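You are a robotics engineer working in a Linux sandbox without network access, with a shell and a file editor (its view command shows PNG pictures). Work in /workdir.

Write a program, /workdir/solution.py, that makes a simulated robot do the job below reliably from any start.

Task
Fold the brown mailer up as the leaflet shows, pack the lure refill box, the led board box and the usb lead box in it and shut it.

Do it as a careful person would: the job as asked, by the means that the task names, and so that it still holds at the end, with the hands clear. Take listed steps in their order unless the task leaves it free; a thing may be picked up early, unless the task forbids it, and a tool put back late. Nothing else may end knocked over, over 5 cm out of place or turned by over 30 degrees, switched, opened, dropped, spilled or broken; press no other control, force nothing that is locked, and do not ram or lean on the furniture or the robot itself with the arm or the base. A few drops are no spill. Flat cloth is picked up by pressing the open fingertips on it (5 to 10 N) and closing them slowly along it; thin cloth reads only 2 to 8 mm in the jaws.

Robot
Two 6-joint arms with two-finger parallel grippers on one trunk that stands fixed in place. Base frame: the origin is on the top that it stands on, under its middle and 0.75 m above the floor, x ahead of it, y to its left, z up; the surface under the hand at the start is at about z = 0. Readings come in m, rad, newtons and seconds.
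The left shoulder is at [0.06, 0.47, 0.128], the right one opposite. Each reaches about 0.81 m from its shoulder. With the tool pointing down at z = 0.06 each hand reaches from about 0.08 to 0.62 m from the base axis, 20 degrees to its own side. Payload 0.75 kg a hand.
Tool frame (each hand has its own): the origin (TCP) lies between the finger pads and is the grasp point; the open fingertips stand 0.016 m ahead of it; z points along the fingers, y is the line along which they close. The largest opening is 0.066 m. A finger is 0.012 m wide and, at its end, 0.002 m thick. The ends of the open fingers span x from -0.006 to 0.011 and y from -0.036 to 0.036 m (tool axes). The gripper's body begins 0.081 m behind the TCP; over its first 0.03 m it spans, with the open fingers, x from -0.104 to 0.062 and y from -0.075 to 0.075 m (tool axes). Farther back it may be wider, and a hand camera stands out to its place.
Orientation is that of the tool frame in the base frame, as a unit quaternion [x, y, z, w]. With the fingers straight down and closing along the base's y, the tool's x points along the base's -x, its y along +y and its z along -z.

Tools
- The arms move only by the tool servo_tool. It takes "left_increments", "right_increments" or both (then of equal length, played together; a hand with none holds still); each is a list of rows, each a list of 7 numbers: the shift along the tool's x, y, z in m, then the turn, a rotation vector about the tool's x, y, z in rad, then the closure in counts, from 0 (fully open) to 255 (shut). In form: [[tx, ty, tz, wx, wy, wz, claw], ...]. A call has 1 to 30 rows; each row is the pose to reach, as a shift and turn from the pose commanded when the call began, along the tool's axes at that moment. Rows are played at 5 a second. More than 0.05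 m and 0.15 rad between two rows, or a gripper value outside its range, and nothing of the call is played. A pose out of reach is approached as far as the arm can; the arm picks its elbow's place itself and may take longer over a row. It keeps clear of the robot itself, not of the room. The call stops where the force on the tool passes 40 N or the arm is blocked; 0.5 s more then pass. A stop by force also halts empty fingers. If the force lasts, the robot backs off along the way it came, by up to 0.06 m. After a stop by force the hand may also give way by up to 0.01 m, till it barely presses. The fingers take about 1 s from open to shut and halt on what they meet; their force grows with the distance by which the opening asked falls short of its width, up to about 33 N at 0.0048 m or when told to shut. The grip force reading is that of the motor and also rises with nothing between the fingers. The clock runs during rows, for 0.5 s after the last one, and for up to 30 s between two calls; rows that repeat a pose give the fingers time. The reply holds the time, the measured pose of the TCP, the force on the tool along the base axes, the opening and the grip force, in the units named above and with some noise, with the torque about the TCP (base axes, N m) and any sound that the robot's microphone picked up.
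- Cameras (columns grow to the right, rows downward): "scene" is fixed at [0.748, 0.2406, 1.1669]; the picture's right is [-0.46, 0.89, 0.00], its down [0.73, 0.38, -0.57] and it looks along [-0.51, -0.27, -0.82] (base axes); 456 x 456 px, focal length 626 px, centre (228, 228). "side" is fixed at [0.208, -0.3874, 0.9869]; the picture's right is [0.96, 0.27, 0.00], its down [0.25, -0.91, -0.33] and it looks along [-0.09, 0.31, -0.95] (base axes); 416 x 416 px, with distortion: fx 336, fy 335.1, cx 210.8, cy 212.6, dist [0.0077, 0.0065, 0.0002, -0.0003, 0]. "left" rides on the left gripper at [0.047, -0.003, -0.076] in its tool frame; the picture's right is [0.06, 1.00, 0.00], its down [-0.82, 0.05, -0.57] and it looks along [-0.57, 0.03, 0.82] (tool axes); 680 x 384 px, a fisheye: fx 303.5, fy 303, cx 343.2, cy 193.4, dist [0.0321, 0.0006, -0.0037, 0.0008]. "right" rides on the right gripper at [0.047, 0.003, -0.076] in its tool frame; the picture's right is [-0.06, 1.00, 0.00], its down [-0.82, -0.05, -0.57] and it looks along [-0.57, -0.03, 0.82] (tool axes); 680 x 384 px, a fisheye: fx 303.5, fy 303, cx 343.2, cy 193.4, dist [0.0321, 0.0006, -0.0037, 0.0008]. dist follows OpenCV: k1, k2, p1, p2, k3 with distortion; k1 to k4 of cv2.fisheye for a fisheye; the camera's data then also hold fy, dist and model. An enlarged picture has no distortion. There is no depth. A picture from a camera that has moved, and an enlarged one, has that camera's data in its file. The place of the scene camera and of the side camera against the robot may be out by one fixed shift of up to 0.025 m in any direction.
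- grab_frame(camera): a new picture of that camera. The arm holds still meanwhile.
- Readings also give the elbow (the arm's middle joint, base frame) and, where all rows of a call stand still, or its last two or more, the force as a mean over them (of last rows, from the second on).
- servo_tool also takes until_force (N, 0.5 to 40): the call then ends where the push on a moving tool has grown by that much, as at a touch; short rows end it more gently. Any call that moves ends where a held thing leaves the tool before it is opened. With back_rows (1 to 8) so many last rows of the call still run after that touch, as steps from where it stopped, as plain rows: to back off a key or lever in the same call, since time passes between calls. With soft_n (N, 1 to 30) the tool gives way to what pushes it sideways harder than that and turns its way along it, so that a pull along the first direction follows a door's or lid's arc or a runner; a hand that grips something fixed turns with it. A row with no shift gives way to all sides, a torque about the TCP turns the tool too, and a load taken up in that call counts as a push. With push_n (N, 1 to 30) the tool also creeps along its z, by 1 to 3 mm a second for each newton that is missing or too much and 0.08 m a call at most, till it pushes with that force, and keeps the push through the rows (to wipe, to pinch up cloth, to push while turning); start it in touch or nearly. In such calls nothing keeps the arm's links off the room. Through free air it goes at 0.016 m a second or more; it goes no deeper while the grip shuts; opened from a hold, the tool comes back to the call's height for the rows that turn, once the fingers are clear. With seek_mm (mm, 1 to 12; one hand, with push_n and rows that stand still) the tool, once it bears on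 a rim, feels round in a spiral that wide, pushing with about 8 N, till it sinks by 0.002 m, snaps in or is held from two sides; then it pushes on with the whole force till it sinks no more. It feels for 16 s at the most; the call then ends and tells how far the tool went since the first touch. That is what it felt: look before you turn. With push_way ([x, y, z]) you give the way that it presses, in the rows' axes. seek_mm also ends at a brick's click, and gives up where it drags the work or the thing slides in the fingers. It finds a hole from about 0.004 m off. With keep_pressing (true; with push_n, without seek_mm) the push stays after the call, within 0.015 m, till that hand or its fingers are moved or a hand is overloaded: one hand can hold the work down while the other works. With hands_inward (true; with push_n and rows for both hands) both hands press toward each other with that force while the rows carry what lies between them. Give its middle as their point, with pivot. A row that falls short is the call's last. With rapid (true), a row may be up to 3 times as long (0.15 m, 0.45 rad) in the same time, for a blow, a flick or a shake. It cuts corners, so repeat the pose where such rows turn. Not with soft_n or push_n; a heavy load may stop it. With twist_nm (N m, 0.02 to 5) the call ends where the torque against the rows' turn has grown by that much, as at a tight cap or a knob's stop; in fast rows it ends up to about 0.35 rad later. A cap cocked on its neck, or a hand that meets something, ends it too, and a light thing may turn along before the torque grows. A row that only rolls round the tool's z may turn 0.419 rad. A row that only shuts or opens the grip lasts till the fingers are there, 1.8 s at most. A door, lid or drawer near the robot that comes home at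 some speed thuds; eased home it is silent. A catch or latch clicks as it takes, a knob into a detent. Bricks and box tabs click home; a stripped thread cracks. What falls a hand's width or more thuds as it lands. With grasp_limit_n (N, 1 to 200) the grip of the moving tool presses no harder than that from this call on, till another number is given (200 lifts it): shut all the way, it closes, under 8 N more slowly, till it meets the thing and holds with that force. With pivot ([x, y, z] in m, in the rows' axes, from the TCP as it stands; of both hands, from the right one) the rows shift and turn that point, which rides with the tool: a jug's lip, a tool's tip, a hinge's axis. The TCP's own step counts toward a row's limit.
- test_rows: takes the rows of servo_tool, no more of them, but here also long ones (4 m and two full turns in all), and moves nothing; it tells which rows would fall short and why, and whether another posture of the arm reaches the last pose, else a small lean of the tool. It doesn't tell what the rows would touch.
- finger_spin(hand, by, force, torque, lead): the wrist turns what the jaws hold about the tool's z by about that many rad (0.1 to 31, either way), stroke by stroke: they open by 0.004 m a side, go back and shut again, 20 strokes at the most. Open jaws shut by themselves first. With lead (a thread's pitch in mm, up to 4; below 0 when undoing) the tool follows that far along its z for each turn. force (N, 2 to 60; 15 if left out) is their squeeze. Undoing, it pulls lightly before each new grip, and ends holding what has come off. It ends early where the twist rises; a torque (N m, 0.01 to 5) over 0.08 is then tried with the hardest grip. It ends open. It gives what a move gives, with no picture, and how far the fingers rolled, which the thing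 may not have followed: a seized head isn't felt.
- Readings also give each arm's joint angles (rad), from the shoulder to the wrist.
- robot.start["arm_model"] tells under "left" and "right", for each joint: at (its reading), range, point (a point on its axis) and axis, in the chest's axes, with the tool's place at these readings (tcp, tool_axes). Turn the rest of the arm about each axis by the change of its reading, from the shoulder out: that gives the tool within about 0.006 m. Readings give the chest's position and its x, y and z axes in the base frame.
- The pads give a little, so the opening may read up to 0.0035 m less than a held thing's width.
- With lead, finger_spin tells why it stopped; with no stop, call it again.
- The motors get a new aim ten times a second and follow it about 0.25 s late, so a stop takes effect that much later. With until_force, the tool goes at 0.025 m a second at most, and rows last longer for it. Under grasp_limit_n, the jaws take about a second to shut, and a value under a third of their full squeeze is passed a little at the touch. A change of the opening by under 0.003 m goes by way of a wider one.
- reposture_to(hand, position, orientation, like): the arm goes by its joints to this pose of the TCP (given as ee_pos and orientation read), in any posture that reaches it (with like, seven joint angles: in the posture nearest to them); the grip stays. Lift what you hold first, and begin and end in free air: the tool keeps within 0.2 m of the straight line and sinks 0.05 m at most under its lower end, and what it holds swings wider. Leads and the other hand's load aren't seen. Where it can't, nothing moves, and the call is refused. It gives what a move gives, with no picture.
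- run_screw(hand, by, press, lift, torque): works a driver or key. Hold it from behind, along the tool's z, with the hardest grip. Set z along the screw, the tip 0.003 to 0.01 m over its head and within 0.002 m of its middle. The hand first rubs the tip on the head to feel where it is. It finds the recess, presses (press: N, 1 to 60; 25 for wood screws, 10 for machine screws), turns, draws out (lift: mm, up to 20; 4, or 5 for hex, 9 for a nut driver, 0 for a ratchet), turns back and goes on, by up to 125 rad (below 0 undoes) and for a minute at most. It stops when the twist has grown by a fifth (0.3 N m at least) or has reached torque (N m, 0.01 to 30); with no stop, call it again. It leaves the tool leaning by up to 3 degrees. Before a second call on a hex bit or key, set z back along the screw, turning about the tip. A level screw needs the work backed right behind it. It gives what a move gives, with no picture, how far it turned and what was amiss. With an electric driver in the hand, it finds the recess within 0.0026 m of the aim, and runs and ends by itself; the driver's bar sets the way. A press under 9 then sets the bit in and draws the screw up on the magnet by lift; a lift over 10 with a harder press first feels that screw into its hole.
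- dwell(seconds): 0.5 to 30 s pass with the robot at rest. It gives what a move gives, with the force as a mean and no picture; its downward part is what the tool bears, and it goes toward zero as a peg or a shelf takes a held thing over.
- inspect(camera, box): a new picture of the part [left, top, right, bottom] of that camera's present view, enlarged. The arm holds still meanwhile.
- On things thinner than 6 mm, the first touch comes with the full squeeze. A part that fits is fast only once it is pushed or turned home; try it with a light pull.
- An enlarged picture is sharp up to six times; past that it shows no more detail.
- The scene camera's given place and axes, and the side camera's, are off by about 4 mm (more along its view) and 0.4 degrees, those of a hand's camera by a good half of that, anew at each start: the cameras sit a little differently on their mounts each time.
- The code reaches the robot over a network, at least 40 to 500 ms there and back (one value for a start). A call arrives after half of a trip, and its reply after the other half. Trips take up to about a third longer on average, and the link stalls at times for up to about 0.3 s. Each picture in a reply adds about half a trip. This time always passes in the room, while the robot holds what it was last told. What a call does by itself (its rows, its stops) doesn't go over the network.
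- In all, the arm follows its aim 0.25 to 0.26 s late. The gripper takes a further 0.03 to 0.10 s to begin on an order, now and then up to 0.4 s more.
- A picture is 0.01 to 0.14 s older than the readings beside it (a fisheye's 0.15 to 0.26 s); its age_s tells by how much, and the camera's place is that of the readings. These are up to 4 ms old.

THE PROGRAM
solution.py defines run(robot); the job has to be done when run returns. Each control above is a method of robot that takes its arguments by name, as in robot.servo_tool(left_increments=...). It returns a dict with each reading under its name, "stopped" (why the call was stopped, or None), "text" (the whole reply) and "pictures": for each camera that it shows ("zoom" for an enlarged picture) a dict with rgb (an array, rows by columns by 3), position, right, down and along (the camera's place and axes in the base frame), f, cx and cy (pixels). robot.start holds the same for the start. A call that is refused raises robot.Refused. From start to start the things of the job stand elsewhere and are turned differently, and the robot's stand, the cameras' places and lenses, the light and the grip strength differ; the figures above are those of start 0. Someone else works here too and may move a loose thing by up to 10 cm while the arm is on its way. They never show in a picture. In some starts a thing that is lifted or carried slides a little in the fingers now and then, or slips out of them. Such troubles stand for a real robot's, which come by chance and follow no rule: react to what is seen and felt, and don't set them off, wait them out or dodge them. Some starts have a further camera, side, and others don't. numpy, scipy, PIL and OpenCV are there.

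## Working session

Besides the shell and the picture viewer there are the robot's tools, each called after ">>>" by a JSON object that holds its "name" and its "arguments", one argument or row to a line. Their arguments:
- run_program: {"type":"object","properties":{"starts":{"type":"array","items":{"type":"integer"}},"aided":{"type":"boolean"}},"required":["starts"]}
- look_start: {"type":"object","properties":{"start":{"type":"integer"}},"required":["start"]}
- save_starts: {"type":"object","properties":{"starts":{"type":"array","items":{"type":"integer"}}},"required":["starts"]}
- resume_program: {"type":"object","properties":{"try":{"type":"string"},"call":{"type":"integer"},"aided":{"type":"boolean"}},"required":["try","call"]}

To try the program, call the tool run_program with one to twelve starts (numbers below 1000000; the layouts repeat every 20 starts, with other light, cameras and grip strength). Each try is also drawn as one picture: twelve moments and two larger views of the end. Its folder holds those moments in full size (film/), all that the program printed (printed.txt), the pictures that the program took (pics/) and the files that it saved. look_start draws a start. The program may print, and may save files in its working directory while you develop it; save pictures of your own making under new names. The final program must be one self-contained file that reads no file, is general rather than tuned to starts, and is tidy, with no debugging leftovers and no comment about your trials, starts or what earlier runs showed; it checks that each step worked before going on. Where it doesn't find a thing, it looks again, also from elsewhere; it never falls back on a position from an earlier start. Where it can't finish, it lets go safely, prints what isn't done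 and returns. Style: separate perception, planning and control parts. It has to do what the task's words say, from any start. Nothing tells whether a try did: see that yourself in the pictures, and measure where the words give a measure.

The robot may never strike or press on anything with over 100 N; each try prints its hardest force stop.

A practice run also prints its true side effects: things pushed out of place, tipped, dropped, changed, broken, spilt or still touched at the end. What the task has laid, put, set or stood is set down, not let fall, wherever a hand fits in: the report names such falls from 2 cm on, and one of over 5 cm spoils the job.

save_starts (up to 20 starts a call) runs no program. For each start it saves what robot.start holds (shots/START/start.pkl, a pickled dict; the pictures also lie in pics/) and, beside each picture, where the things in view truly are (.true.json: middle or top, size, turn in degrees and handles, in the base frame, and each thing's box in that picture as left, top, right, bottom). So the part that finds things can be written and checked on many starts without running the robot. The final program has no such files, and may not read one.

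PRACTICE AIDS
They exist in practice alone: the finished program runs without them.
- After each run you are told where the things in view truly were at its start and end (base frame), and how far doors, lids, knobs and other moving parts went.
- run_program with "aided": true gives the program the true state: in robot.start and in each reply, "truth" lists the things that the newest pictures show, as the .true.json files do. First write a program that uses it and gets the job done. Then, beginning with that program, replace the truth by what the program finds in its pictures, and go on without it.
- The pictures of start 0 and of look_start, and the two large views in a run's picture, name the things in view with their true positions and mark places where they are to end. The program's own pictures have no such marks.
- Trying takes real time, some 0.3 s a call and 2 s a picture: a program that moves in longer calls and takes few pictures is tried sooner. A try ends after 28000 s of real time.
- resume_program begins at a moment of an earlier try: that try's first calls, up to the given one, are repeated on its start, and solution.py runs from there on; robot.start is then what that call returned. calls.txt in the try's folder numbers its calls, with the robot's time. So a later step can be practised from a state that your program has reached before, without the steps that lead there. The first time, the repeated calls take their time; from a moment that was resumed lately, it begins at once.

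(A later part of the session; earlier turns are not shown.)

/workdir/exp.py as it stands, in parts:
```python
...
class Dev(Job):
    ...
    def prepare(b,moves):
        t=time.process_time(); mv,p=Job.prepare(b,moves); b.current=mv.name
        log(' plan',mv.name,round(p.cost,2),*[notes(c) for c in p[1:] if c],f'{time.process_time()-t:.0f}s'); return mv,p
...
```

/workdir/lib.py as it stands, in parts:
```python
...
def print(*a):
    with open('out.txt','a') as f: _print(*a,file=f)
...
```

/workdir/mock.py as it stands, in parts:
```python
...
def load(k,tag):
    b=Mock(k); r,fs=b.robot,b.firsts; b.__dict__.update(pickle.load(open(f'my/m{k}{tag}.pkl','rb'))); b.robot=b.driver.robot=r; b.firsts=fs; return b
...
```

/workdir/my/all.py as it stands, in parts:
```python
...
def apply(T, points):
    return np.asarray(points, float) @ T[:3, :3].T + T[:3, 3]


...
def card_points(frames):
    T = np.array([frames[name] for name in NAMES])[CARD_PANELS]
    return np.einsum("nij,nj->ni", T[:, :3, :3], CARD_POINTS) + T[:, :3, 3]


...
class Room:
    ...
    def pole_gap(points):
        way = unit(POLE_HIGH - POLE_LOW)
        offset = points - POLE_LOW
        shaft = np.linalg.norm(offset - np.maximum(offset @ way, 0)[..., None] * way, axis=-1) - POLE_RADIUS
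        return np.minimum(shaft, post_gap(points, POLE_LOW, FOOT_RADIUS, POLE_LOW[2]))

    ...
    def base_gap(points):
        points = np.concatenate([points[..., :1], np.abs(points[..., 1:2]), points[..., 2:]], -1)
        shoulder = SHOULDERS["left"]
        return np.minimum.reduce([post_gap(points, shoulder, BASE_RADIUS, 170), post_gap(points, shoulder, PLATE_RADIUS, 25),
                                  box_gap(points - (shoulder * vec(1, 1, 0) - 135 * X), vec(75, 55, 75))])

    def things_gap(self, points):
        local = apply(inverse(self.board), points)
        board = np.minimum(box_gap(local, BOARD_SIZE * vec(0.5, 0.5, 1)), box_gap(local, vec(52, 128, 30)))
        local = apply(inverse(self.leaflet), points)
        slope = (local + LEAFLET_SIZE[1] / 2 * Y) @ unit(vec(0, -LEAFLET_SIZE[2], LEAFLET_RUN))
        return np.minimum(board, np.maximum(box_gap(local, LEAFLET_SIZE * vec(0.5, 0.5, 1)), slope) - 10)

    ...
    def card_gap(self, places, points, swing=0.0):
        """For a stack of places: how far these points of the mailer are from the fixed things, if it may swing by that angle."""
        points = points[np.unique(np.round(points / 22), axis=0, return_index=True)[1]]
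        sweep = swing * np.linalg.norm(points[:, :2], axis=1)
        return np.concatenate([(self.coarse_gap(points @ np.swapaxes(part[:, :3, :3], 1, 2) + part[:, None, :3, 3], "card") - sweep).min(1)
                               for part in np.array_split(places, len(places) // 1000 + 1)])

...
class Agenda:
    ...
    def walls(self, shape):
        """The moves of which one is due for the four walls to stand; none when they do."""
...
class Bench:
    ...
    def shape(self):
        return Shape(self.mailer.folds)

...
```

View /workdir/my/g.png

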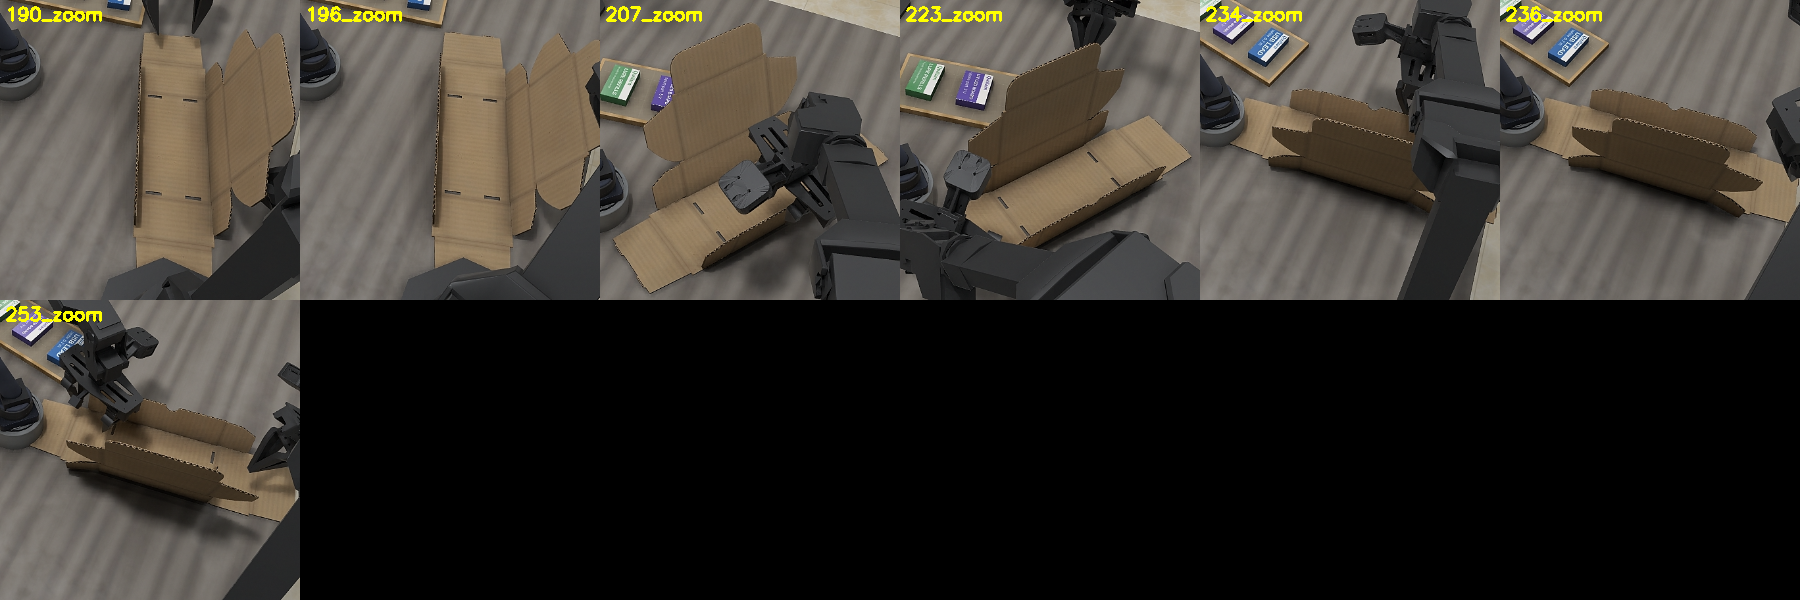

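```bash
cd /workdir && cat > my/sl.py <<'E'
import sys; sys.path.insert(0,'/workdir')
from exp import *
P=builtins.print
run,n=sys.argv[1].split(':')
b,_=pickle.load(open(f'runs/{run}/st/{n}.pkl','rb'))
got=[]
def sl(b_,grip,places): got.append((grip,places)); raise KeyError
Dev.slide=sl
try: Job.prepare(b,b.agenda.walls(b.shape))
except KeyError: pass
grip,places=got[0]
pts=card_points(b.shape.frames)
im=np.full((900,1100,3),255,np.uint8)
def px(p): return np.stack([550-p[...,1],650-p[...,0]],-1).astype(int)
c=vec((-1,-1,0),(-1,1,0),(1,1,0),(1,-1,0))/2
cv2.polylines(im,[px(apply(b.room.board,c*BOARD_SIZE))],True,(0,0,0),2)
for i,pl in enumerate(places):
    w=apply(pl,pts); P(i,xyt(pl),b.room.things_gap(w).min().round(),b.room.card_gap(pl[None],pts).round(),b.room.pole_gap(w).min().round(),b.room.base_gap(w).min().round())
    for p in px(w[:len(EDGES.point)]): cv2.circle(im,tuple(int(v) for v in p),1,(255-i*15,100,i*15),-1)
cv2.imwrite('my/g.png',im); P(BOARD_SIZE)
E
python3 my/sl.py 059_start46:187; sed -n 222,234p runs/059_start46/calls.txt | cut -c1-200; cat src/f_control.py
```

```text
0 [229.  -78.7   9.8] 38.0 [36.] 18.0 198.0
1 [229.  -98.7   9.8] 58.0 [56.] 38.0 178.0
2 [ 209.  -118.7   19.8] 59.0 [59.] 75.0 124.0
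3 [ 209.  -138.7   29.8] 53.0 [52.] 115.0 69.0
4 [ 209.  -158.7   39.8] 43.0 [40.] 143.0 21.0
5 [ 229.  -178.7   49.8] 51.0 [45.] 178.0 0.0
6 [ 229.  -198.7   59.8] 38.0 [34.] 185.0 -12.0
7 [ 209.  -218.7   69.8] 16.0 [18.] 154.0 -24.0
8 [ 209.  -218.7   79.8] 20.0 [23.] 131.0 -24.0
9 [ 189.  -218.7   89.8] 20.0 [22.] 91.0 -24.0
10 [ 189.  -218.7   99.8] 39.0 [32.] 54.0 11.0
11 [ 189.  -218.7  109.8] 64.0 [50.] 23.0 45.0
12 [ 189.  -198.7  119.8] 78.0 [78.] -2.0 82.0
13 [ 189.  -178.7  129.8] 96.0 [79.] -10.0 116.0
14 [ 209.  -158.7  139.8] 102.0 [86.] -9.0 163.0
[130. 280.  12.]
222 456.6 s servo_tool
223 459.8 s servo_tool
224 462.1 s servo_tool
225 462.3 s grab_frame
226 462.5 s grab_frame
227 462.8 s inspect
228 465.8 s servo_tool
229 468.4 s servo_tool
230 468.6 s inspect
231 468.8 s inspect
232 469.1 s inspect
233 476.4 s servo_tool
234 476.6 s grab_frame


# ======================================================================================
# Control
# ======================================================================================

class Slipped(Trouble):
    """What a hand carried has left it."""


Row = namedtuple("Row", "q opening force squeeze", defaults=(NO_FORCE, 0.0))


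class Servo:
    """One soft arm: turns wanted joint angles into commands that allow for sag, friction and a push."""

    FRICTION = vec(4, 14, 8.5, 4, 4.5, 4.5) * 1e-3
    STIFFNESS = vec(100, 265, 227, 30, 37, 20) * 1e3
    SAG = vec(0, 42, 28, 40, 30, 0) * 1e-6

    def __init__(self, side, reading):
        self.side, self.chain = side, Chain(side)
        self.asked, self.loaded, self.boldness, self.adrift = OPEN, False, 1.0, False
        self.read(reading)
        self.command = pose(np.diag([-1.0, 1, -1]), self.read_pose[:3, 3])
        self.bias, self.slack, self.friction = np.zeros(6), np.zeros(6), self.FRICTION.copy()
        self.aim, self.grip, self.push, self.squeeze = self.read_q, OPEN, NO_FORCE, 0.0

    def read(self, reading):
        side = self.side
        self.read_pose = pose(Rotation.from_quat(reading[side + "_orientation"]).as_matrix(),
                              1000 * np.array(reading[side + "_ee_pos"]))
        self.read_q = self.joints_for(self.read_pose)
        self.adrift |= np.abs(self.posture(self.read_q) - reading[side + "_joint angles"]).max() > 1
        self.opening = 1000 * reading[side + "_opening"]
        self.force = np.array(reading.get(side + "_mean force", reading[side + "_force"]))

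    def posture(self, q):
        """Joint angles as the robot counts them."""
        mirror = -np.sign(SHOULDERS[self.side][1])
        return np.insert(q * vec(mirror, 1, 1, mirror, 1, mirror), 2, 0)

    def joints_for(self, read_pose):
        return solve_joints(inverse(self.chain.nominal) @ read_pose)

    @property
    def q(self):
        return self.read_q + self.chain.zeros

    @property
    def tool(self):
        return self.chain.tool(self.q)

    @property
    def wanted(self):
        """The true joint angles that the last row asked for."""
        return self.aim + self.chain.zeros

    @property
    def row(self):
        return Row(self.wanted, self.grip, self.push, self.squeeze)

    def halt(self):
        """Take note that the robot has dropped the command for the pose at that moment, from which the arm may have sunk since."""
        self.adrift |= np.linalg.norm(difference(self.command, self.read_pose)[:3]) > 2.5
        self.command, self.aim, self.push = self.read_pose, self.read_q, NO_FORCE
        self.take_up_slack()

    def fall_short(self):
        """Take note that the robot has put a command of its own in place of the last, which can only be guessed."""
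        self.command = self.chain.nominal @ links(self.read_q + self.droop(self.read_q)[0])[0]
        self.aim, self.push, self.adrift = self.read_q, NO_FORCE, True

    def droop(self, q, force=NO_FORCE):
        """How far the command must lead the joints to carry the hand, and how far to push with this force."""
        T, elbow, wrist, hinges = links(q)
        origins = np.array([0 * elbow, 0 * elbow, elbow, wrist, wrist, wrist])
        weight = np.cross(hinges, apply(T, -120 * Z) - origins)[:, 2]
        return self.SAG * weight + self.bias, np.cross(hinges, apply(T, TIP * Z) - origins) @ force / self.STIFFNESS

    def commands(self, rows, rapid=False):
        """The rows with the pose to command for each; rows are repeated where one step would be too long.

        A joint's friction opposes its motion or, while it stands, any change of the push.
        """
        out, before, pushed, last = [], self.aim if self.push.any() else self.read_q, self.push, self.command
        for row in rows:
            q = row.q - self.chain.zeros
            sag, strain = self.droop(q, self.boldness * row.force)
            self.slack = np.clip(self.slack + (q - before + 0.4 * self.droop(q, row.force - pushed)[1]) / 0.0015, -1, 1)
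            T = self.chain.nominal @ links(q + sag + strain + self.friction * self.slack)[0]
            step = difference(last, T)
            count = int(max(np.linalg.norm(step[:3]) / 47, np.linalg.norm(step[3:]) / 0.143) / (3 if rapid else 1)) + 1
            out += [(row, nudged(last, step * (i + 1) / count)) for i in range(count)]
            before, pushed, last = q, row.force, T
        return out

    def closure(self, row):
        """The gripper's count for a row. Small changes are left out, as the jaws would open to make them."""
        asked = 0 if self.loaded else float(np.clip(row.opening - row.squeeze, 0, OPEN))
        if abs(asked - self.asked) > 3.5 or asked in (0, OPEN):
            self.asked = asked
        return 255 * (1 - self.asked / OPEN)

    def lead(self):
        return wrap(self.joints_for(self.command) - self.read_q) - self.droop(self.read_q)[0]

    def learn(self, q_before):
        """After a move through free air, bring sag and friction nearer to what the joints did."""
        miss = (self.lead() - self.friction * self.slack) * (np.abs(self.slack) > 0.99)
        miss = np.clip(miss, -0.01, 0.01) * (np.abs(self.read_q - q_before) > 0.002)
        self.bias += 0.35 * miss
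        self.friction = np.clip(self.friction + 0.2 * miss * self.slack, 0.5 * self.FRICTION, 1.6 * self.FRICTION)
        self.take_up_slack()

    def take_up_slack(self):
        self.slack = np.clip(self.lead() / self.friction, -1, 1)


class Driver:
    """Plays paths on the robot and keeps its latest readings."""

    def __init__(self, robot):
        self.robot = robot
        self.arms = {side: Servo(side, robot.start) for side in SHOULDERS}
        self.heard = ""

    def note(self, reply):
        for arm in self.arms.values():
            arm.read(reply)
        return reply

    def play(self, side, rows, free=False, **options):
        """Play the rows; tells whether the arm got through all of them."""
        arm = self.arms[side]
        commands = arm.commands(rows, options.get("rapid"))
        for part in np.array_split(np.arange(len(commands)), -(-len(commands) // 30)):
            (chunk, poses), q_before = zip(*(commands[i] for i in part)), arm.read_q
            steps = [inverse(arm.command) @ T for T in poses]
            increments = [[*(T[:3, 3] / 1000).tolist(), *rotvec(T).tolist(), arm.closure(row)] for T, row in zip(steps, chunk)]
            reply = self.note(self.robot.servo_tool(**{side + "_increments": increments}, **options))
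            self.heard += reply["text"]
            arm.command, arm.aim = poses[-1], chunk[-1].q - arm.chain.zeros
            arm.grip, arm.push, arm.squeeze = chunk[-1][1:]
            other_row, parted = self.arms[OTHER[side]].row, re.search(r"row (\d+).*left the tool", reply["text"])
            for pressing in self.arms.values():
                if re.search(pressing.side + " hand.*passed its limit", reply["text"]):
                    pressing.boldness = max(0.7 * pressing.boldness, 0.4)
            cut_short = reply["stopped"] or "out of reach" in reply["text"]
            if reply["stopped"]:
                for halted in self.arms.values():
                    halted.halt()
            elif cut_short:
                arm.fall_short()
            if arm.loaded and (parted or arm.opening < 25):
                arm.loaded = False
                raise Slipped(f"a box has slipped out of the {side} hand")
            if parted:
                # Card that merely shifts between the fingers ends a call too.
                rest = [row for row, _ in commands[part[0] + int(parted[1]):]]
                if other_row.force.any():
                    self.play(OTHER[side], [other_row])
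                return not rest or self.play(side, rest, **options)
            if cut_short:
                return False
        if free and not arm.adrift:
            arm.learn(q_before)
        return True

    def anchor(self, side):
        """In free air, give an arm whose command is only guessed that command as an absolute pose, in the usual posture."""
        arm = self.arms[side]
        q = np.clip(arm.joints_for(arm.command), JOINT_LOW - 0.08, JOINT_HIGH + 0.04)
        while wrist_radius(q) < 60:
            q[1] += 0.05
        T = arm.chain.nominal @ links(q)[0]
        with contextlib.suppress(self.robot.Refused):
            reply = self.robot.reposture_to(hand=side, position=(T[:3, 3] / 1000).tolist(), like=arm.posture(q).tolist(),
                                            orientation=Rotation.from_matrix(T[:3, :3]).as_quat().tolist())
            arm.command, arm.adrift = T, False
            self.note(reply)
            arm.aim = arm.read_q
            arm.take_up_slack()

    def swing(self, side, waypoints, opening):
        """Move through free air, straight in joint space from waypoint to waypoint; an empty hand hurries between them."""
        arm, path = self.arms[side], []
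        if arm.adrift:
            self.anchor(side)
        for ends in zip([arm.wanted, *waypoints], waypoints):
            leg = joint_path(ends, 40, 0.13)[1:]
            path += [q for i, q in enumerate(leg) if arm.loaded or i % 2 == 0 or i >= len(leg) - 2 or q[4] < 0.7]
        rows = [Row(q, now) for q, now in zip(path, openings_along(path, arm.grip, opening))]
        return self.play(side, rows, free=True, rapid=not arm.loaded)

    def follow(self, side, keys, stride=12.0, hold=0, **options):
        """Move the tool in straight lines through the keys."""
        arm = self.arms[side]
        keys = dense([Key(arm.chain.tool(arm.wanted), arm.grip, arm.push, arm.squeeze), *keys], stride, 0.1)[1:]
        rows = [Row(arm.chain.joints(key.tool), *key[1:]) for key in keys]
        return self.play(side, rows + rows[-1:] * hold, **options)
```

View /workdir/my/g.png

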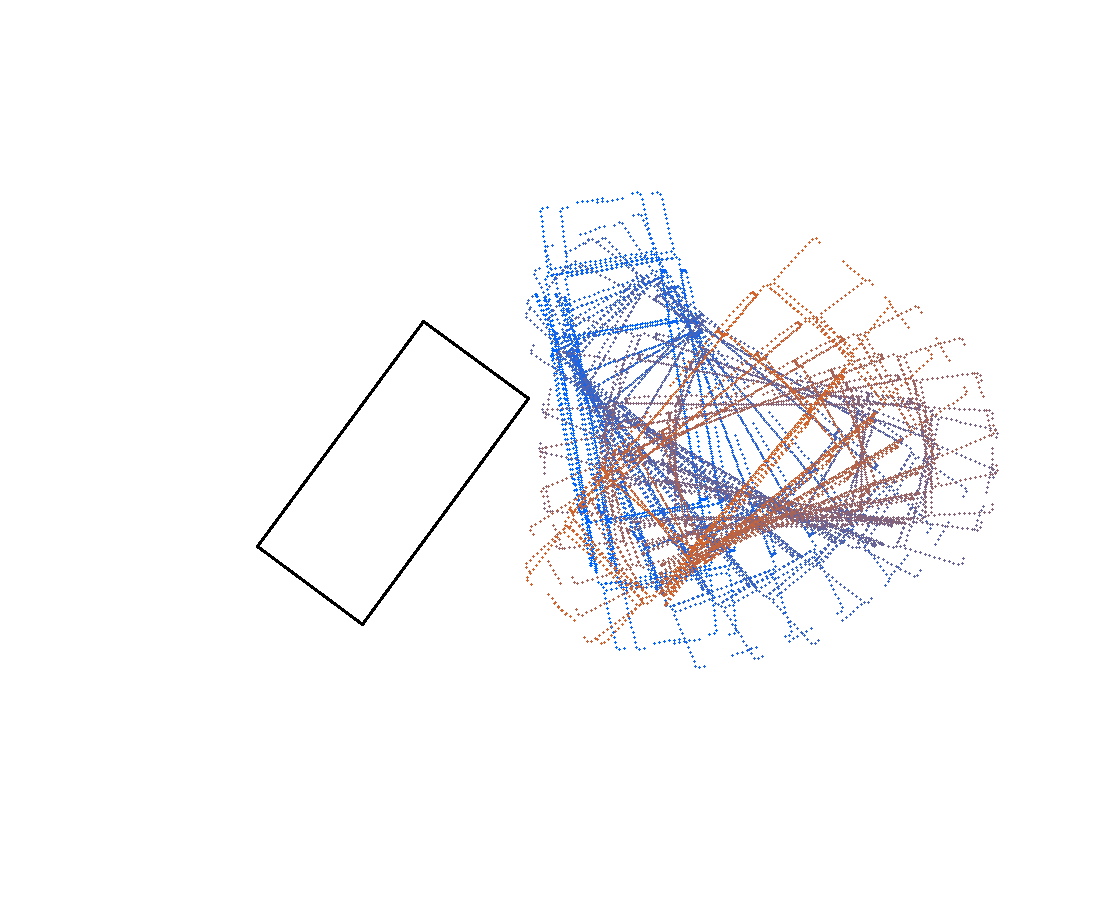

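```bash
cd /workdir && python3 -c "
import cv2,numpy as np
d='runs/059_start46/pics/'
a=[cv2.resize(cv2.imread(d+n+'.png'),(680,384) if 'zoom' not in n else (680,680)) for n in ('221_right','222_left','226_right','233_right','223_zoom','236_zoom')]
cv2.imwrite('my/g.png',np.vstack([np.hstack(a[i:i+2]) for i in (0,2,4)]))"; sed -n 184,200p runs/059_start46/calls.txt; cat runs/059_start46/printed.txt | tail -20 | cut -c1-400
```

```text
184 380.9 s servo_tool
185 381.0 s grab_frame
186 381.4 s grab_frame
187 381.6 s inspect
188 387.9 s servo_tool
189 391.0 s servo_tool
190 391.1 s grab_frame
191 393.7 s servo_tool
192 395.5 s servo_tool
193 399.5 s servo_tool
194 403.6 s servo_tool
195 406.0 s servo_tool
196 406.2 s grab_frame
197 406.4 s inspect
198 409.3 s servo_tool
199 409.4 s inspect
200 409.6 s inspect
```

View /workdir/my/g.png

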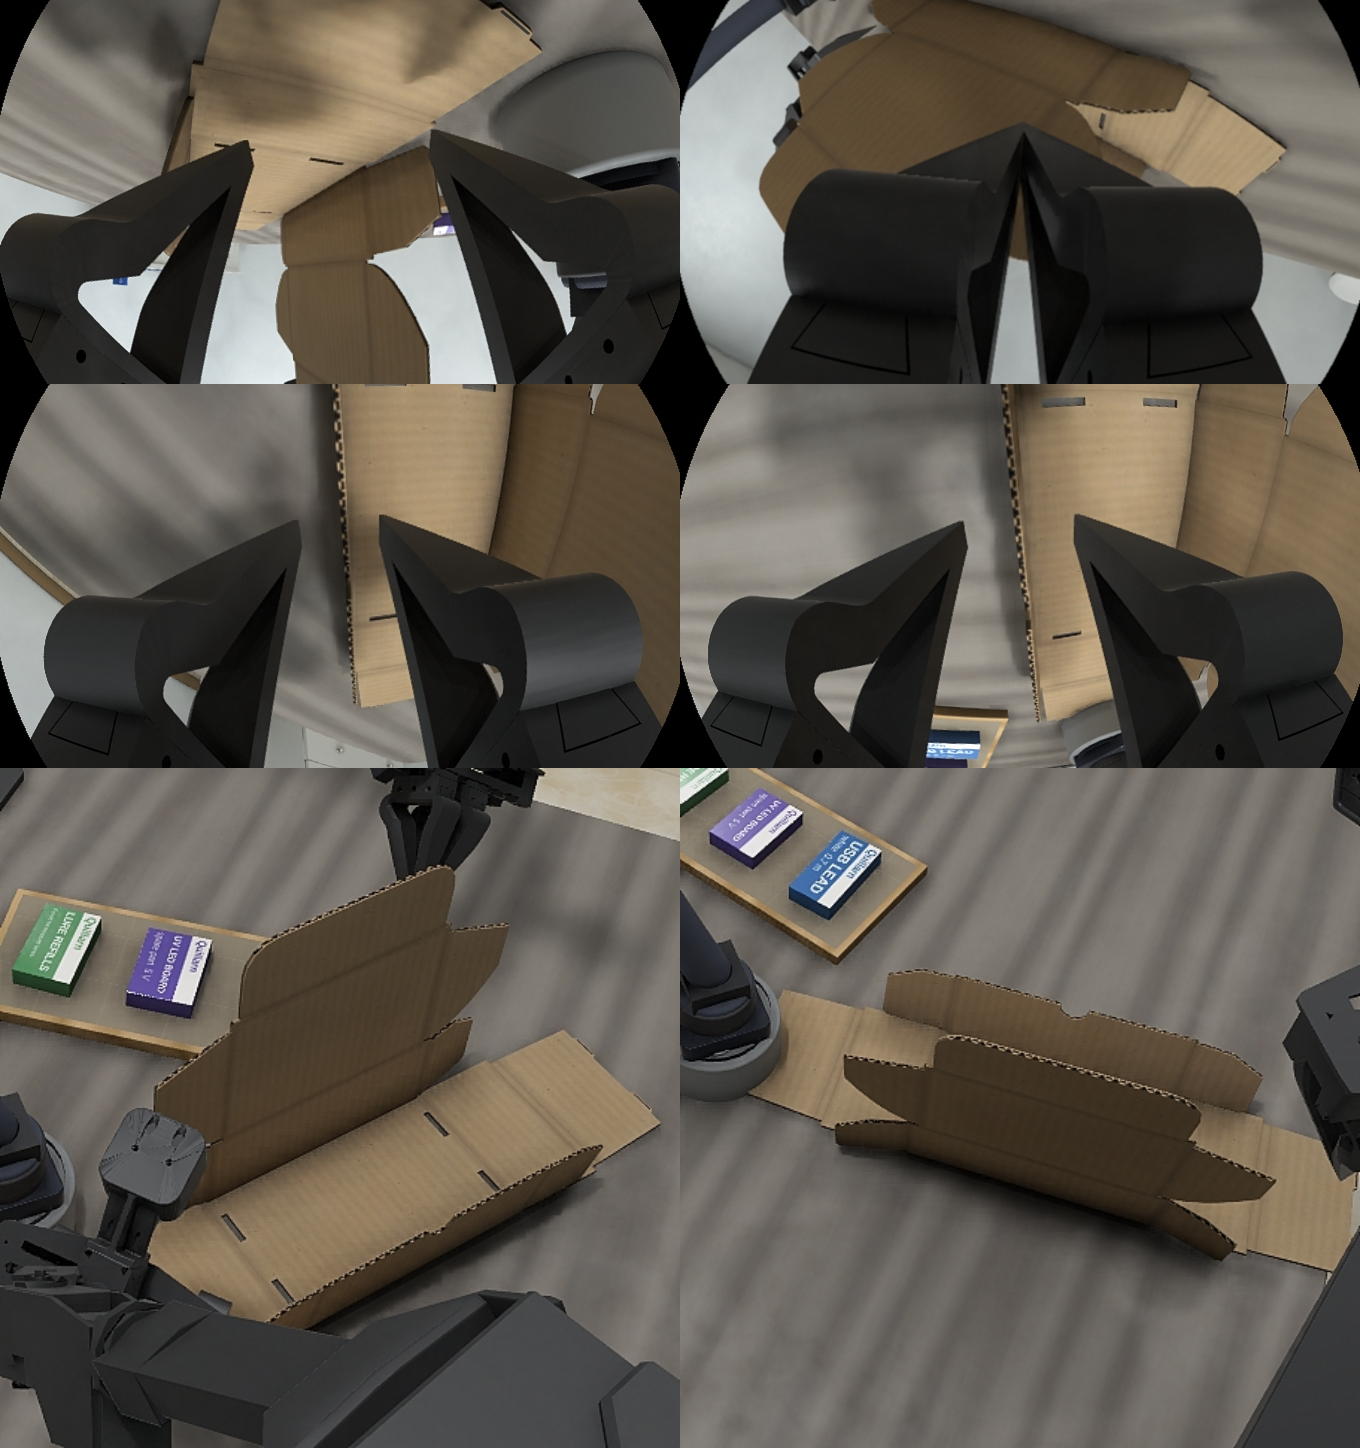

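```bash
cd /workdir; grep -n "BASE_RADIUS\|POLE_\|FOOT_" src/c_robot.py | head; for r in runs/057_start* runs/059_start*; do echo -n "${r#runs/}: "; awk '/^ plan/{p=$2 $3 $4; gsub(/[^a-z]/,"",p); st=""} /STOPPED/{st="!"} /^== /{ if (p ~ /overfoldback|rightback|foldbackear|roll/) { match($0,/BW=[0-9]+/); printf "%s%s %s; ", substr(p,1,4), st, substr($0,RSTART+3,RLENGTH-3)}; p=""}' $r/out.txt; echo; done
```

```text
131:POLE_LOW, POLE_HIGH, POLE_RADIUS, FOOT_RADIUS = vec(0, 0, 95), vec(-240, 0, 800), 20.0, 47.0
132:BASE_RADIUS, PLATE_RADIUS = 72.0, 108.0
057_start21: over 90; fold 75; fold 70; righ 91; roll 87; roll 87; 
057_start26: over 80; 
057_start27: over 90; fold 77; fold 73; righ 90; roll 86; roll 87; 
057_start29: over! 80; over 92; fold 83; fold 76; fold 73; righ 93; roll 89; roll 89; 
057_start30: over 90; fold 74; fold 72; righ 92; roll 87; roll 86; 
057_start32: over 91; fold 76; fold 74; righ 92; roll 88; roll 88; 
057_start33: over 80; 
057_start34: 
057_start35: over 93; fold 78; fold! 78; fold 73; 
057_start37: over 88; fold 75; fold 72; righ 91; roll 84; roll 85; 
059_start40: over! 77; over! 84; fold 61; fold 55; fold 59; righ 76; righ 76; righ 76; roll 71; righ 76; roll! 75; roll! 75; roll! 74; roll! 75; 
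059_start42: over 88; fold 88; fold 74; fold 72; righ 90; roll 86; roll 86; 
059_start43: over 88; fold! 89; fold 74; fold 72; righ 90; roll 84; roll 85; 
059_start44: over 92; fold 77; fold 73; righ 94; roll 88; roll 87; 
059_start45: over 89; fold 72; fold 72; righ 91; roll 86; roll 86; 
059_start46: over! 69; over 88; fold 70; fold 69; righ 89; roll 86; roll 86; 
059_start48: over 88; fold! 75; over 92; fold 78; fold 73; righ 93; roll 89; roll 84; 
059_start51: over 89; fold 73; fold 69; righ 91; roll 84; roll 85; 
059_start53: over 86; fold 73; fold 74; righ 89; roll 84; roll 86; 
059_start56: over 88; fold 77; fold 73; righ 90; roll 87; roll 87; 
```

```bash
cd /workdir && cat src/b_mailer.py | sed -n 1,70p; grep -n "def find_board" -B62 -A25 src/d_vision.py; grep -n "ARM_RADII" -A3 src/c_robot.py | head -40; grep -n "def spheres" -A12 src/c_robot.py
```

```text
# ======================================================================================
# The mailer: a tree of stiff panels joined by creases
# ======================================================================================
# Mailer frame: origin under the middle of the floor, x to the right, y toward the lid.

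CARD = 3.0
FRONT_Y, BACK_Y, LID_Y, TUCK_Y, TUCK_END = -56.5, 56.5, 119.5, 229.1, 285.4
OUTER_X, TOP_X, INNER_X, INNER_END = 93.3, 156.5, 163.2, 223.7
EAR_X, EAR_END, WING_X, WING_END = 90.0, 142.0, 82.0, 135.8
WALL = 63.0
SIDES = (-1, 1)


class Panel(Polygon):
    """A convex piece of card, given where it lies in the flat blank."""

    def __init__(self, parent, hinge, outward, outline):
        super().__init__(outline)
        self.parent = parent
        self.hinge = vec(*hinge, CARD / 2)
        self.outward = vec(*outward, 0)
        self.axis = np.cross(self.outward, Z)
        self.length = np.max((self.outline - hinge) @ outward)


def make_panels():
    def both_x(half):
        return half + [(-x, y) for x, y in half[::-1]]

    def both_y(half):
        return half + [(x, -y) for x, y in half[::-1]]

    panels = {
        "floor": Panel(None, (0, 0), (0, 1), both_x([(OUTER_X, FRONT_Y), (OUTER_X, BACK_Y)])),
        "front": Panel("floor", (0, FRONT_Y), (0, -1), both_x([(EAR_X, FRONT_Y), (EAR_X, FRONT_Y - WALL)])),
        "back": Panel("floor", (0, BACK_Y), (0, 1), both_x([(EAR_X, BACK_Y), (EAR_X, LID_Y)])),
        "lid": Panel("back", (0, LID_Y), (0, 1), both_x([(WING_X, LID_Y), (WING_X, TUCK_Y)])),
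        "tuck": Panel("lid", (0, TUCK_Y), (0, 1), both_x(
            [(77.2, TUCK_Y), (77.2, 263.5), (75.5, 272), (70.7, 279), (63.5, 283.7), (55, TUCK_END)])),
    }
    ear = [(EAR_X, 60.3), (138, 60.3), (EAR_END, 64), (EAR_END, 101.5), (117.5, 115.5), (EAR_X, 117.3)]
    wing = [(WING_X, 122), (90, 123), (98, 126.5), (109, 134), (118, 143), (127, 154), (WING_END, 168),
            (WING_END, 203), (WING_X, 221.5)]
    for s in SIDES:
        def add(name, parent, x, outline):
            panels[name, s] = Panel(parent, (s * x, 0), (s, 0), [(s * u, v) for u, v in outline])

        add("front ear", "front", EAR_X, [(x, -y) for x, y in ear])
        add("back ear", "back", EAR_X, ear)
        add("wing", "lid", WING_X, wing)
        add("outer", "floor", OUTER_X, both_y([(OUTER_X, 57.5), (TOP_X, 57.5)]))
        add("top", ("outer", s), TOP_X, both_y([(TOP_X, 53.7), (INNER_X, 53.7)]))
        add("inner", ("top", s), INNER_X, both_y([(INNER_X, 53.7), (INNER_END, 50.7)]))
    return panels


PANELS = make_panels()
NAMES = list(PANELS)
CREASES = NAMES[1:]


def lineage(name):
    return [name] + lineage(PANELS[name].parent) if name else []


CARRIES = np.array([[name in lineage(other) for other in NAMES] for name in NAMES], float)


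416-    for part in np.array_split(places.astype(np.float32), len(places) // 2000 + 1):
417-        points = (part[:, :3, :3].reshape(-1, 3) @ spots.T).reshape(len(part), 3, -1).swapaxes(1, 2) + part[:, None, :3, 3]
418-        high, low = np.split(view.sample(layer, view.project(points), np.nan), 2, 1)
419-        scores.append(np.nansum(np.clip((high - low) / 0.22, -1, 1) - 0.4, 1) / (0.6 * len(pattern.high)))
420-    faced = np.sum(places[:, :3, :3] @ pattern.facing * unit(view.pose[:3, 3] - places[:, :3, 3]), 1) > 0.15
421-    return np.maximum(np.concatenate(scores), 0) * faced
422-
423-
424-def place_grid(xs, ys, degrees):
425-    x, y, yaw = (grid.ravel() for grid in np.meshgrid(xs, ys, rad(degrees)))
426-    return stack_poses(spin(2, yaw), np.column_stack([x, y, 0 * x]))
427-
428-
429-def best_place(views, pattern_for, places, stride, swivel):
430-    """The place, among these and near the best of them, at which the views show the pattern best."""
431-    patterns, rng = [pattern_for(view) for view in views], np.random.default_rng(0)
432-    for kept, share in ((40, 0.5), (12, 0.3), (8, 0.15), (8, 0)):
433-        scores = sum(contrast(view, pattern, places) for view, pattern in zip(views, patterns) if len(pattern.high))
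434-        best = np.argsort(-scores)[:kept]
435-        if not share:
436-            steps = np.array([difference(places[best[0]], place) for place in places[best]])
437-            alike = np.linalg.norm(steps * vec(1, 1, 1, 0, 0, 100), axis=1) < 3 * stride
438-            return Found(scores[best[0]], nudged(places[best[0]], np.median(steps[alike], 0)))
439-        x, y, yaw = rng.normal(0, share, (3, 40, 1)) * (np.arange(40) > 0)[:, None]
440-        places = (places[best] @ stack_poses(spin(2, yaw * rad(swivel)), stride * np.stack([x, y, 0 * x], -1))).reshape(-1, 4, 4)
441-
442-
443-def rim_spots(half, gap, height, count):
444-    """Spots that lie so far outside a rectangle (inside if negative), so many to a side."""
445-    shares = (np.arange(count) + 0.5) / count * 2 - 1
446-    return np.array([(*spot, height) for s in (-1, 1) for share in shares
447-                     for spot in ((s * (half[0] + gap), share * half[1]), (share * half[0], s * (half[1] + gap)))])
448-
449-
450-def beyond_blank(xy):
451-    return np.min([panel.beyond(xy) for panel in PANELS.values()], 0)
452-
453-
454-def find_blank(views):
455-    outside = EDGES.point + 16 * EDGES.outward
456-    rim = np.flatnonzero(beyond_blank(outside[:, :2]) > 12)[::7]
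457-    pattern = Pattern(lambda view: view.brown, (EDGES.point - 14 * EDGES.outward)[rim], outside[rim])
458-    places = place_grid(np.arange(-100, 500, 22), np.arange(-400, 401, 22), np.arange(0, 360, 7.5))
459-    return best_place(views, lambda view: pattern, places, 22, 7.5)
460-
461-
462-def relocate(views, mailer):
463-    """The mailer, folded as it is, moved to where in the neighbourhood its silhouette shows best."""
464-    frames = mailer.frames()
465-
466-    def silhouette(view):
467-        outline, eye = outline_in(view, frames), view.pose[:3, 3]
468-        rim = np.flatnonzero(outline.bare)[::5]
469-        reach = np.linalg.norm(mailer.place[:3, 3] - eye)
470-        depths = vec(*(np.linalg.norm(apply(frames[NAMES[outline.panel[i]]], outline.flat[i]) - eye) for i in rim))
471-        spots = [eye + scaled(depths, view.rays((outline.pixels + gap * view.focal / reach * outline.across)[rim])) for gap in (-10, 10)]
472-        return Pattern(lambda view: view.brown, *(apply(inverse(mailer.place), side) for side in spots))
473-
474-    places = mailer.place @ place_grid(*[np.arange(-120, 121, 15)] * 2, np.arange(-42, 43, 7))
475-    return mailer.moved(best_place(views, silhouette, places, 15, 7).place)
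476-
477-
478:def find_board(views, blank):
479-    """The spares board is browner than the table round it and than the boxes along its middle."""
480-    half, top = BOARD_SIZE[:2] / 2, BOARD_SIZE[2]
481-    boxes = np.array([(0, y, top + 16) for y in (-88, 0, 88) for _ in (-1, 1)])
482-    between = np.array([(x, y, top) for y in (-88, 0, 88) for x in (-54, 54)])
483-    pattern = Pattern(lambda view: view.brown, np.vstack([rim_spots(half - 8, -2, top, 4), between, between]),
484-                      np.vstack([rim_spots(half - 8, 26, 3, 4), boxes - 8 * Y, boxes + 8 * Y]))
485-    places = place_grid(np.arange(-200, 600, 14), np.arange(-500, 501, 14), np.arange(0, 180, 7.5))
486-    places = places[beyond_blank(apply(inverse(blank.place), places[:, :3, 3])[:, :2]) > 50]
487-    return best_place(views, lambda view: pattern, places, 14, 7.5)
488-
489-
490-def find_leaflet(views, blank):
491-    """The leaflet's pictures are darker and browner than the paper round them; it is turned toward the blank."""
492-    slope = unit(vec(0, LEAFLET_RUN, LEAFLET_SIZE[2]))
493-    pictures = [(u, 40, 76, 42) for u in (-100, 100)] * 2 + [(u, 130, 54, 44) for u in (-150, -50, 50)]
494-    pictures += [(u, 218, 50, 44) for u in (-150, -50, 50, 150)]
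495-    spots = [[(u, h), (u + du, max(h + dh, 3))] for u, h, wide, high in pictures for du, dh in ((-wide, 0), (wide, 0), (0, high), (0, -high))]
496-    spots += [[(50, 130), (u, 130)] for u in (130, 170)]
497-    ink, paper = np.moveaxis(np.array(spots) @ np.array([X, slope]) - LEAFLET_SIZE[1] / 2 * Y, 1, 0)
498-    pattern = Pattern(lambda view: 0.7 * view.brown - 0.4 * view.light, ink, paper, np.cross(X, slope))
499-    places = place_grid(np.arange(-650, 850, 22), np.arange(-750, 751, 22), np.arange(0, 360, 7.5))
500-    way = blank.place[:3, 3] - places[:, :3, 3]
501-    apart = np.linalg.norm(way, axis=1)
502-    places = places[(apart > 200) & (apart < 750) & (np.sum(way * places[:, :3, 1], 1) < -0.6 * apart)]
503-    return best_place(views, lambda view: pattern, places, 22, 7.5)
92:        """Centres of the balls that cover upper arm and forearm; their radii are ARM_RADII."""
93-        _, elbow, wrist, _ = links(q)
94-        shares = np.linspace(0.2, 1, 7)[:, None]
95-        elbow, wrist = elbow[..., None, :], wrist[..., None, :]
--
99:ARM_RADII = vec(55, 50, 45, 45, 55, 65, 65, 50, 45, 45, 45, 45, 45, 45)
100-
101-
102-class Frustum:
--
170:            (cdist(self.balls.reshape(-1, 3), balls) - ARM_RADII).min(1).reshape(self.balls.shape[:2]) - ARM_RADII,
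171:            cdist(self.balls.reshape(-1, 3), skin[::3]).min(1).reshape(self.balls.shape[:2]) - ARM_RADII]).min(1)
172-        coarse = self.skins[:, ::3]
173:        gaps = np.minimum(gaps, (cdist(coarse.reshape(-1, 3), balls) - ARM_RADII).reshape(len(gaps), -1).min(1))
174-        near = np.linalg.norm((self.tools - other.tools) @ vec(0, 0, -90, 1), axis=1) < 330
175-        for i in np.flatnonzero(near):
176-            gaps[i] = min(gaps[i], hand_distances(self.tools[i], self.openings[i], skin).min(),
91:    def spheres(self, q):
92-        """Centres of the balls that cover upper arm and forearm; their radii are ARM_RADII."""
93-        _, elbow, wrist, _ = links(q)
94-        shares = np.linspace(0.2, 1, 7)[:, None]
95-        elbow, wrist = elbow[..., None, :], wrist[..., None, :]
96-        return apply(self.base, np.concatenate([shares * elbow, elbow + shares * (wrist - elbow)], -2))
97-
98-
99-ARM_RADII = vec(55, 50, 45, 45, 55, 65, 65, 50, 45, 45, 45, 45, 45, 45)
100-
101-
102-class Frustum:
103-    """A convex piece of the hand between two rectangles (x from, x to, y from, y to, depth behind the tips)."""
```

```bash
cd /workdir && cat mkdev.py; cat dev.py | head -20; cp solution.py my/solution059.py; grep -h "plan ('overfold', 'back')" -A12 runs/05[79]_start*/out.txt | grep -E "plan \('overfold|fold [rl] tip|fold STOP" | cut -c1-140; python3 - <<'E'
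import pickle,sys
sys.path.insert(0,'/workdir')
from exp import *
b,tr=pickle.load(open(sorted(glob.glob('runs/057_start26/st/*.pkl'))[0],'rb'))
builtins.print({k:v for k,v in tr.items() if 'board' in k or k=='brown mailer'})
E
```

```text
import time,sys
open('/workdir/solution.py','w').write(f'''import sys; sys.path.insert(0,'/workdir')
from exp import *
@guarded
def run(robot):
    b=begin(robot,cls=Dev); b.robot.real={int(time.time())+int(sys.argv[1])*60}
    b.patience={{('lift','front'):6,'pry up':12,('lift','back'):5,'roll':4,'fold':5,'seat':5,'close':4}}; b.robot.until=2500
    b.snaps=set(); dev.Job=lambda robot: b
    dev.run(b.robot); b.snap(); mark(b,'END '+believed(b.mailer))
''')
import glob,os,pickle,json,sys
for _f in sorted(glob.glob('/workdir/src/*.py')): exec(compile(open(_f).read(),_f,'exec'))
np.set_printoptions(precision=2,suppress=True,linewidth=200)
def sheet(ims,out='/workdir/my/g.png',n=2,H=None):
    H=H or max(i.shape[0] for i in ims)
    ims=[cv2.resize(i,(int(i.shape[1]*H/i.shape[0]),H),interpolation=cv2.INTER_AREA) if i.shape[0]!=H else i for i in ims]
    rows=[np.hstack(ims[i:i+n]) for i in range(0,len(ims),n)]; W=max(r.shape[1] for r in rows)
    cv2.imwrite(out,np.vstack([np.pad(r,((0,0),(0,W-r.shape[1]),(0,0))) for r in rows]))
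def overlay(v,m,k=1,text=''):
    im=cv2.resize(v.rgb[:,:,::-1].astype(np.uint8),None,fx=k,fy=k,interpolation=cv2.INTER_CUBIC)
    us=cv2.resize(v.usable,None,fx=k,fy=k,interpolation=cv2.INTER_NEAREST)==0; im[us,0]=np.minimum(im[us,0],195)+60
    for u in outline_in(v,m.frames())[2]: cv2.circle(im,tuple((((u+.5)*k-.5)*8).astype(int)),9,(0,0,255),-1,cv2.LINE_AA,3)
    cv2.putText(im,text,(4,16),0,0.5,(0,255,255),1)
    return im
def truth_of(s):
    D={}
    for c in('scene','side','left','right'):
        T=json.load(open(f'/workdir/shots/{s}/pics/000_{c}.true.json'))
        for t in (T if isinstance(T,list) else T['things']): D[t['name']]=t
    return D
 plan ('overfold', 'back') 1.91 L:azi=135,lea=58,rol=270,fol=0,ris=0 R:x=158,y=0,azi=0,lea=40,rol=0 8s
[115] fold l tip [-57.5   4.6  40.9] err [ -2.8 -10.    5.4] F [-4.  6. 17.] op 0.1
 plan ('overfold', 'back') 1.54 L:azi=120,lea=68,rol=225,fol=0.25,ris=0 R:x=158,y=0,azi=0,lea=40,rol=0 4s
[107] fold l tip [-66.4  -5.2  12.4] err [-12.2 -17.9 -22.1] F [-6.  1.  1.] op 0.0
 plan ('overfold', 'back') 1.98 L:azi=120,lea=68,rol=315,fol=0.5,ris=0 R:x=158,y=0,azi=0,lea=40,rol=0 4s
[116] fold l tip [-56.7   6.3  41.5] err [-2.9 -8.4  7.7] F [-10.   9.  15.] op 0.0
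 plan ('overfold', 'back') 1.6 L:azi=120,lea=68,rol=225,fol=0.25,ris=0 R:x=158,y=0,azi=0,lea=40,rol=180 4s
[109] fold STOPPED l tip [-58.6   9.3  48.8] err [0. 0. 0.] F [-1. -0.  4.] op 0.2
 plan ('overfold', 'back') 1.26 L:azi=135,lea=48,rol=45,fol=0,ris=0 R:x=158,y=0,azi=0,lea=40,rol=0 5s
[133] fold l tip [-57.7   8.7  35.7] err [-1.1 -2.2  5.9] F [-8.  6. 23.] op 0.0
 plan ('overfold', 'back') 2.02 L:azi=120,lea=68,rol=270,fol=0.5,ris=0 R:x=158,y=0,azi=0,lea=40,rol=0 12s
[129] fold l tip [-57.7   7.4  41.2] err [-5.4 -5.9  6.6] F [-10.  10.  17.] op 0.1
 plan ('overfold', 'back') 1.51 L:azi=120,lea=68,rol=270,fol=0.25,ris=0 R:x=158,y=0,azi=0,lea=40,rol=0 6s
[150] fold l tip [-53.2   6.   39.6] err [ 0.3 -7.   6. ] F [ 3.  6. 23.] op 0.3
 plan ('overfold', 'back') 1.54 L:azi=120,lea=68,rol=270,fol=0.5,ris=0 R:x=158,y=0,azi=0,lea=40,rol=0 8s
[126] fold l tip [-68.9 -10.   13.2] err [-14.4 -21.8 -20.7] F [-6.  2. -0.] op 0.3
 plan ('overfold', 'back') 1.5 L:azi=135,lea=58,rol=225,fol=0,ris=0 R:x=158,y=0,azi=0,lea=40,rol=0 9s
[113] fold l tip [-58.5   3.1  43.8] err [ -3.3 -10.2  10.5] F [-7.  6. 19.] op 0.1
 plan ('overfold', 'back') 1.97 L:azi=135,lea=58,rol=270,fol=0,ris=0 R:x=158,y=0,azi=0,lea=40,rol=180 6s
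[125] fold l tip [-56.4   2.4  41. ] err [ -2.4 -12.1   6.3] F [-8.  4. 22.] op 0.0
 plan ('overfold', 'back') 2.5 R:azi=45,lea=58,rol=90,fol=0,ris=0 L:x=-158,y=0,azi=180,lea=40,rol=180 5s
[181] fold STOPPED r tip [54.9 11.9 43.1] err [0. 0. 0.] F [13.  8. 37.] op 0.0
 plan ('overfold', 'back') 2.09 R:azi=45,lea=48,rol=90,fol=0,ris=0 L:x=-158,y=0,azi=180,lea=40,rol=180 10s
[208] fold STOPPED r tip [55.4 15.2 38.6] err [0. 0. 0.] F [12. 11. 36.] op 0.2
 plan ('overfold', 'back') 1.44 L:azi=120,lea=68,rol=45,fol=0.25,ris=0 R:x=158,y=0,azi=0,lea=40,rol=180 5s
[125] fold l tip [-56.7   8.6  36.4] err [-0.9 -4.2  3.3] F [-3.  7. 20.] op 0.0
 plan ('overfold', 'back') 1.52 L:azi=120,lea=68,rol=225,fol=0.25,ris=0 R:x=158,y=0,azi=0,lea=40,rol=180 4s
[174] fold l tip [-54.9   2.2  42.8] err [ -1.6 -10.    7. ] F [-7.  6. 23.] op 0.2
 plan ('overfold', 'back') 1.44 L:azi=120,lea=68,rol=270,fol=0.25,ris=0 R:x=158,y=0,azi=0,lea=40,rol=0 5s
[139] fold l tip [-53.    8.5  40. ] err [-0.  -4.5  5.5] F [ 3.  6. 19.] op 0.0
 plan ('overfold', 'back') 1.8 L:azi=135,lea=58,rol=270,fol=0,ris=0 R:x=158,y=0,azi=0,lea=40,rol=0 6s
[144] fold l tip [-58.   11.9  36. ] err [-3.9 -3.   2.7] F [-7.  8. 20.] op 0.1
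 plan ('overfold', 'back') 3.04 R:azi=45,lea=58,rol=90,fol=0,ris=0 L:x=-158,y=0,azi=180,lea=40,rol=180 11s
[153] fold STOPPED r tip [51.5 13.3 41.4] err [0. 0. 0.] F [ 1.  5. 38.] op 0.2
 plan ('overfold', 'back') 2.25 L:azi=45,lea=48,rol=225,fol=0,ris=0 R:x=-158,y=0,azi=210,lea=40,rol=180 7s
[181] fold l tip [58.5  4.5 36. ] err [ 4.1 -3.6  7.6] F [-2.  9. 16.] op 0.0
 plan ('overfold', 'back') 1.69 R:azi=60,lea=68,rol=270,fol=0.25,ris=0 L:x=-158,y=0,azi=180,lea=40,rol=180 1s
[115] fold r tip [58.6  6.3 38.1] err [ 1.4 -6.   2.9] F [-2.  5. 20.] op 0.1
 plan ('overfold', 'back') 1.23 R:azi=135,lea=48,rol=45,fol=0,ris=0 L:x=146,y=0,azi=0,lea=40,rol=0 8s
[166] fold r tip [-56.2   7.4  30.5] err [-0.8 -3.8  1.9] F [-4.  5. 15.] op 0.3
[180] fold l tip [52.1 47.4 25.7] err [ 0.8 -0.3 -2.2] F [-0.  6.  1.] op 0.0
 plan ('overfold', 'back') 1.51 L:azi=120,lea=68,rol=270,fol=0.25,ris=0 R:x=158,y=0,azi=0,lea=40,rol=180 0s
[125] fold l tip [-53.2  12.5  35.5] err [ 0.1 -1.9  2.9] F [-4.  9. 24.] op 0.0
 plan ('overfold', 'back') 2.8 L:azi=60,lea=68,rol=0,fol=0.25,ris=0 R:x=-158,y=0,azi=210,lea=40,rol=180 12s
[165] fold l tip [56.6 11.7 35.6] err [ 1.5 -1.9  3.9] F [-2. 11. 15.] op 0.2
 plan ('overfold', 'back') 1.42 L:azi=120,lea=68,rol=180,fol=0.25,ris=0 R:x=158,y=0,azi=0,lea=40,rol=180 5s
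[140] fold l tip [-57.3   5.6  39.4] err [-1.7 -4.9  4.9] F [-5.  7. 24.] op 0.0
{'brown mailer': {'name': 'brown mailer', 'centre': [0.101, -0.183, 0.002], 'size': [0.186, 0.113, 0.003], 'yaw': 50.0, 'tilt': 0, 'foot_top_z': [0.0, 0.003], 'n': 12}, 'led board box': {'name': 'led board box', 'centre': [0.186, 0.156, 0.02], 'size': [0.07, 0.05, 0.016], 'yaw': -126.0, 'tilt': 0, 'foot_top_z': [0.012, 0.028], 'n': 12}, 'spares board': {'name': 'spares board', 'centre': [0.186, 0.156, 0.006], 'size': [0.13, 0.28, 0.012], 'yaw': -126.0, 'tilt': 0, 'foot_top_z': [0.0, 0.012], 'n': 3, 'old': True}}
```

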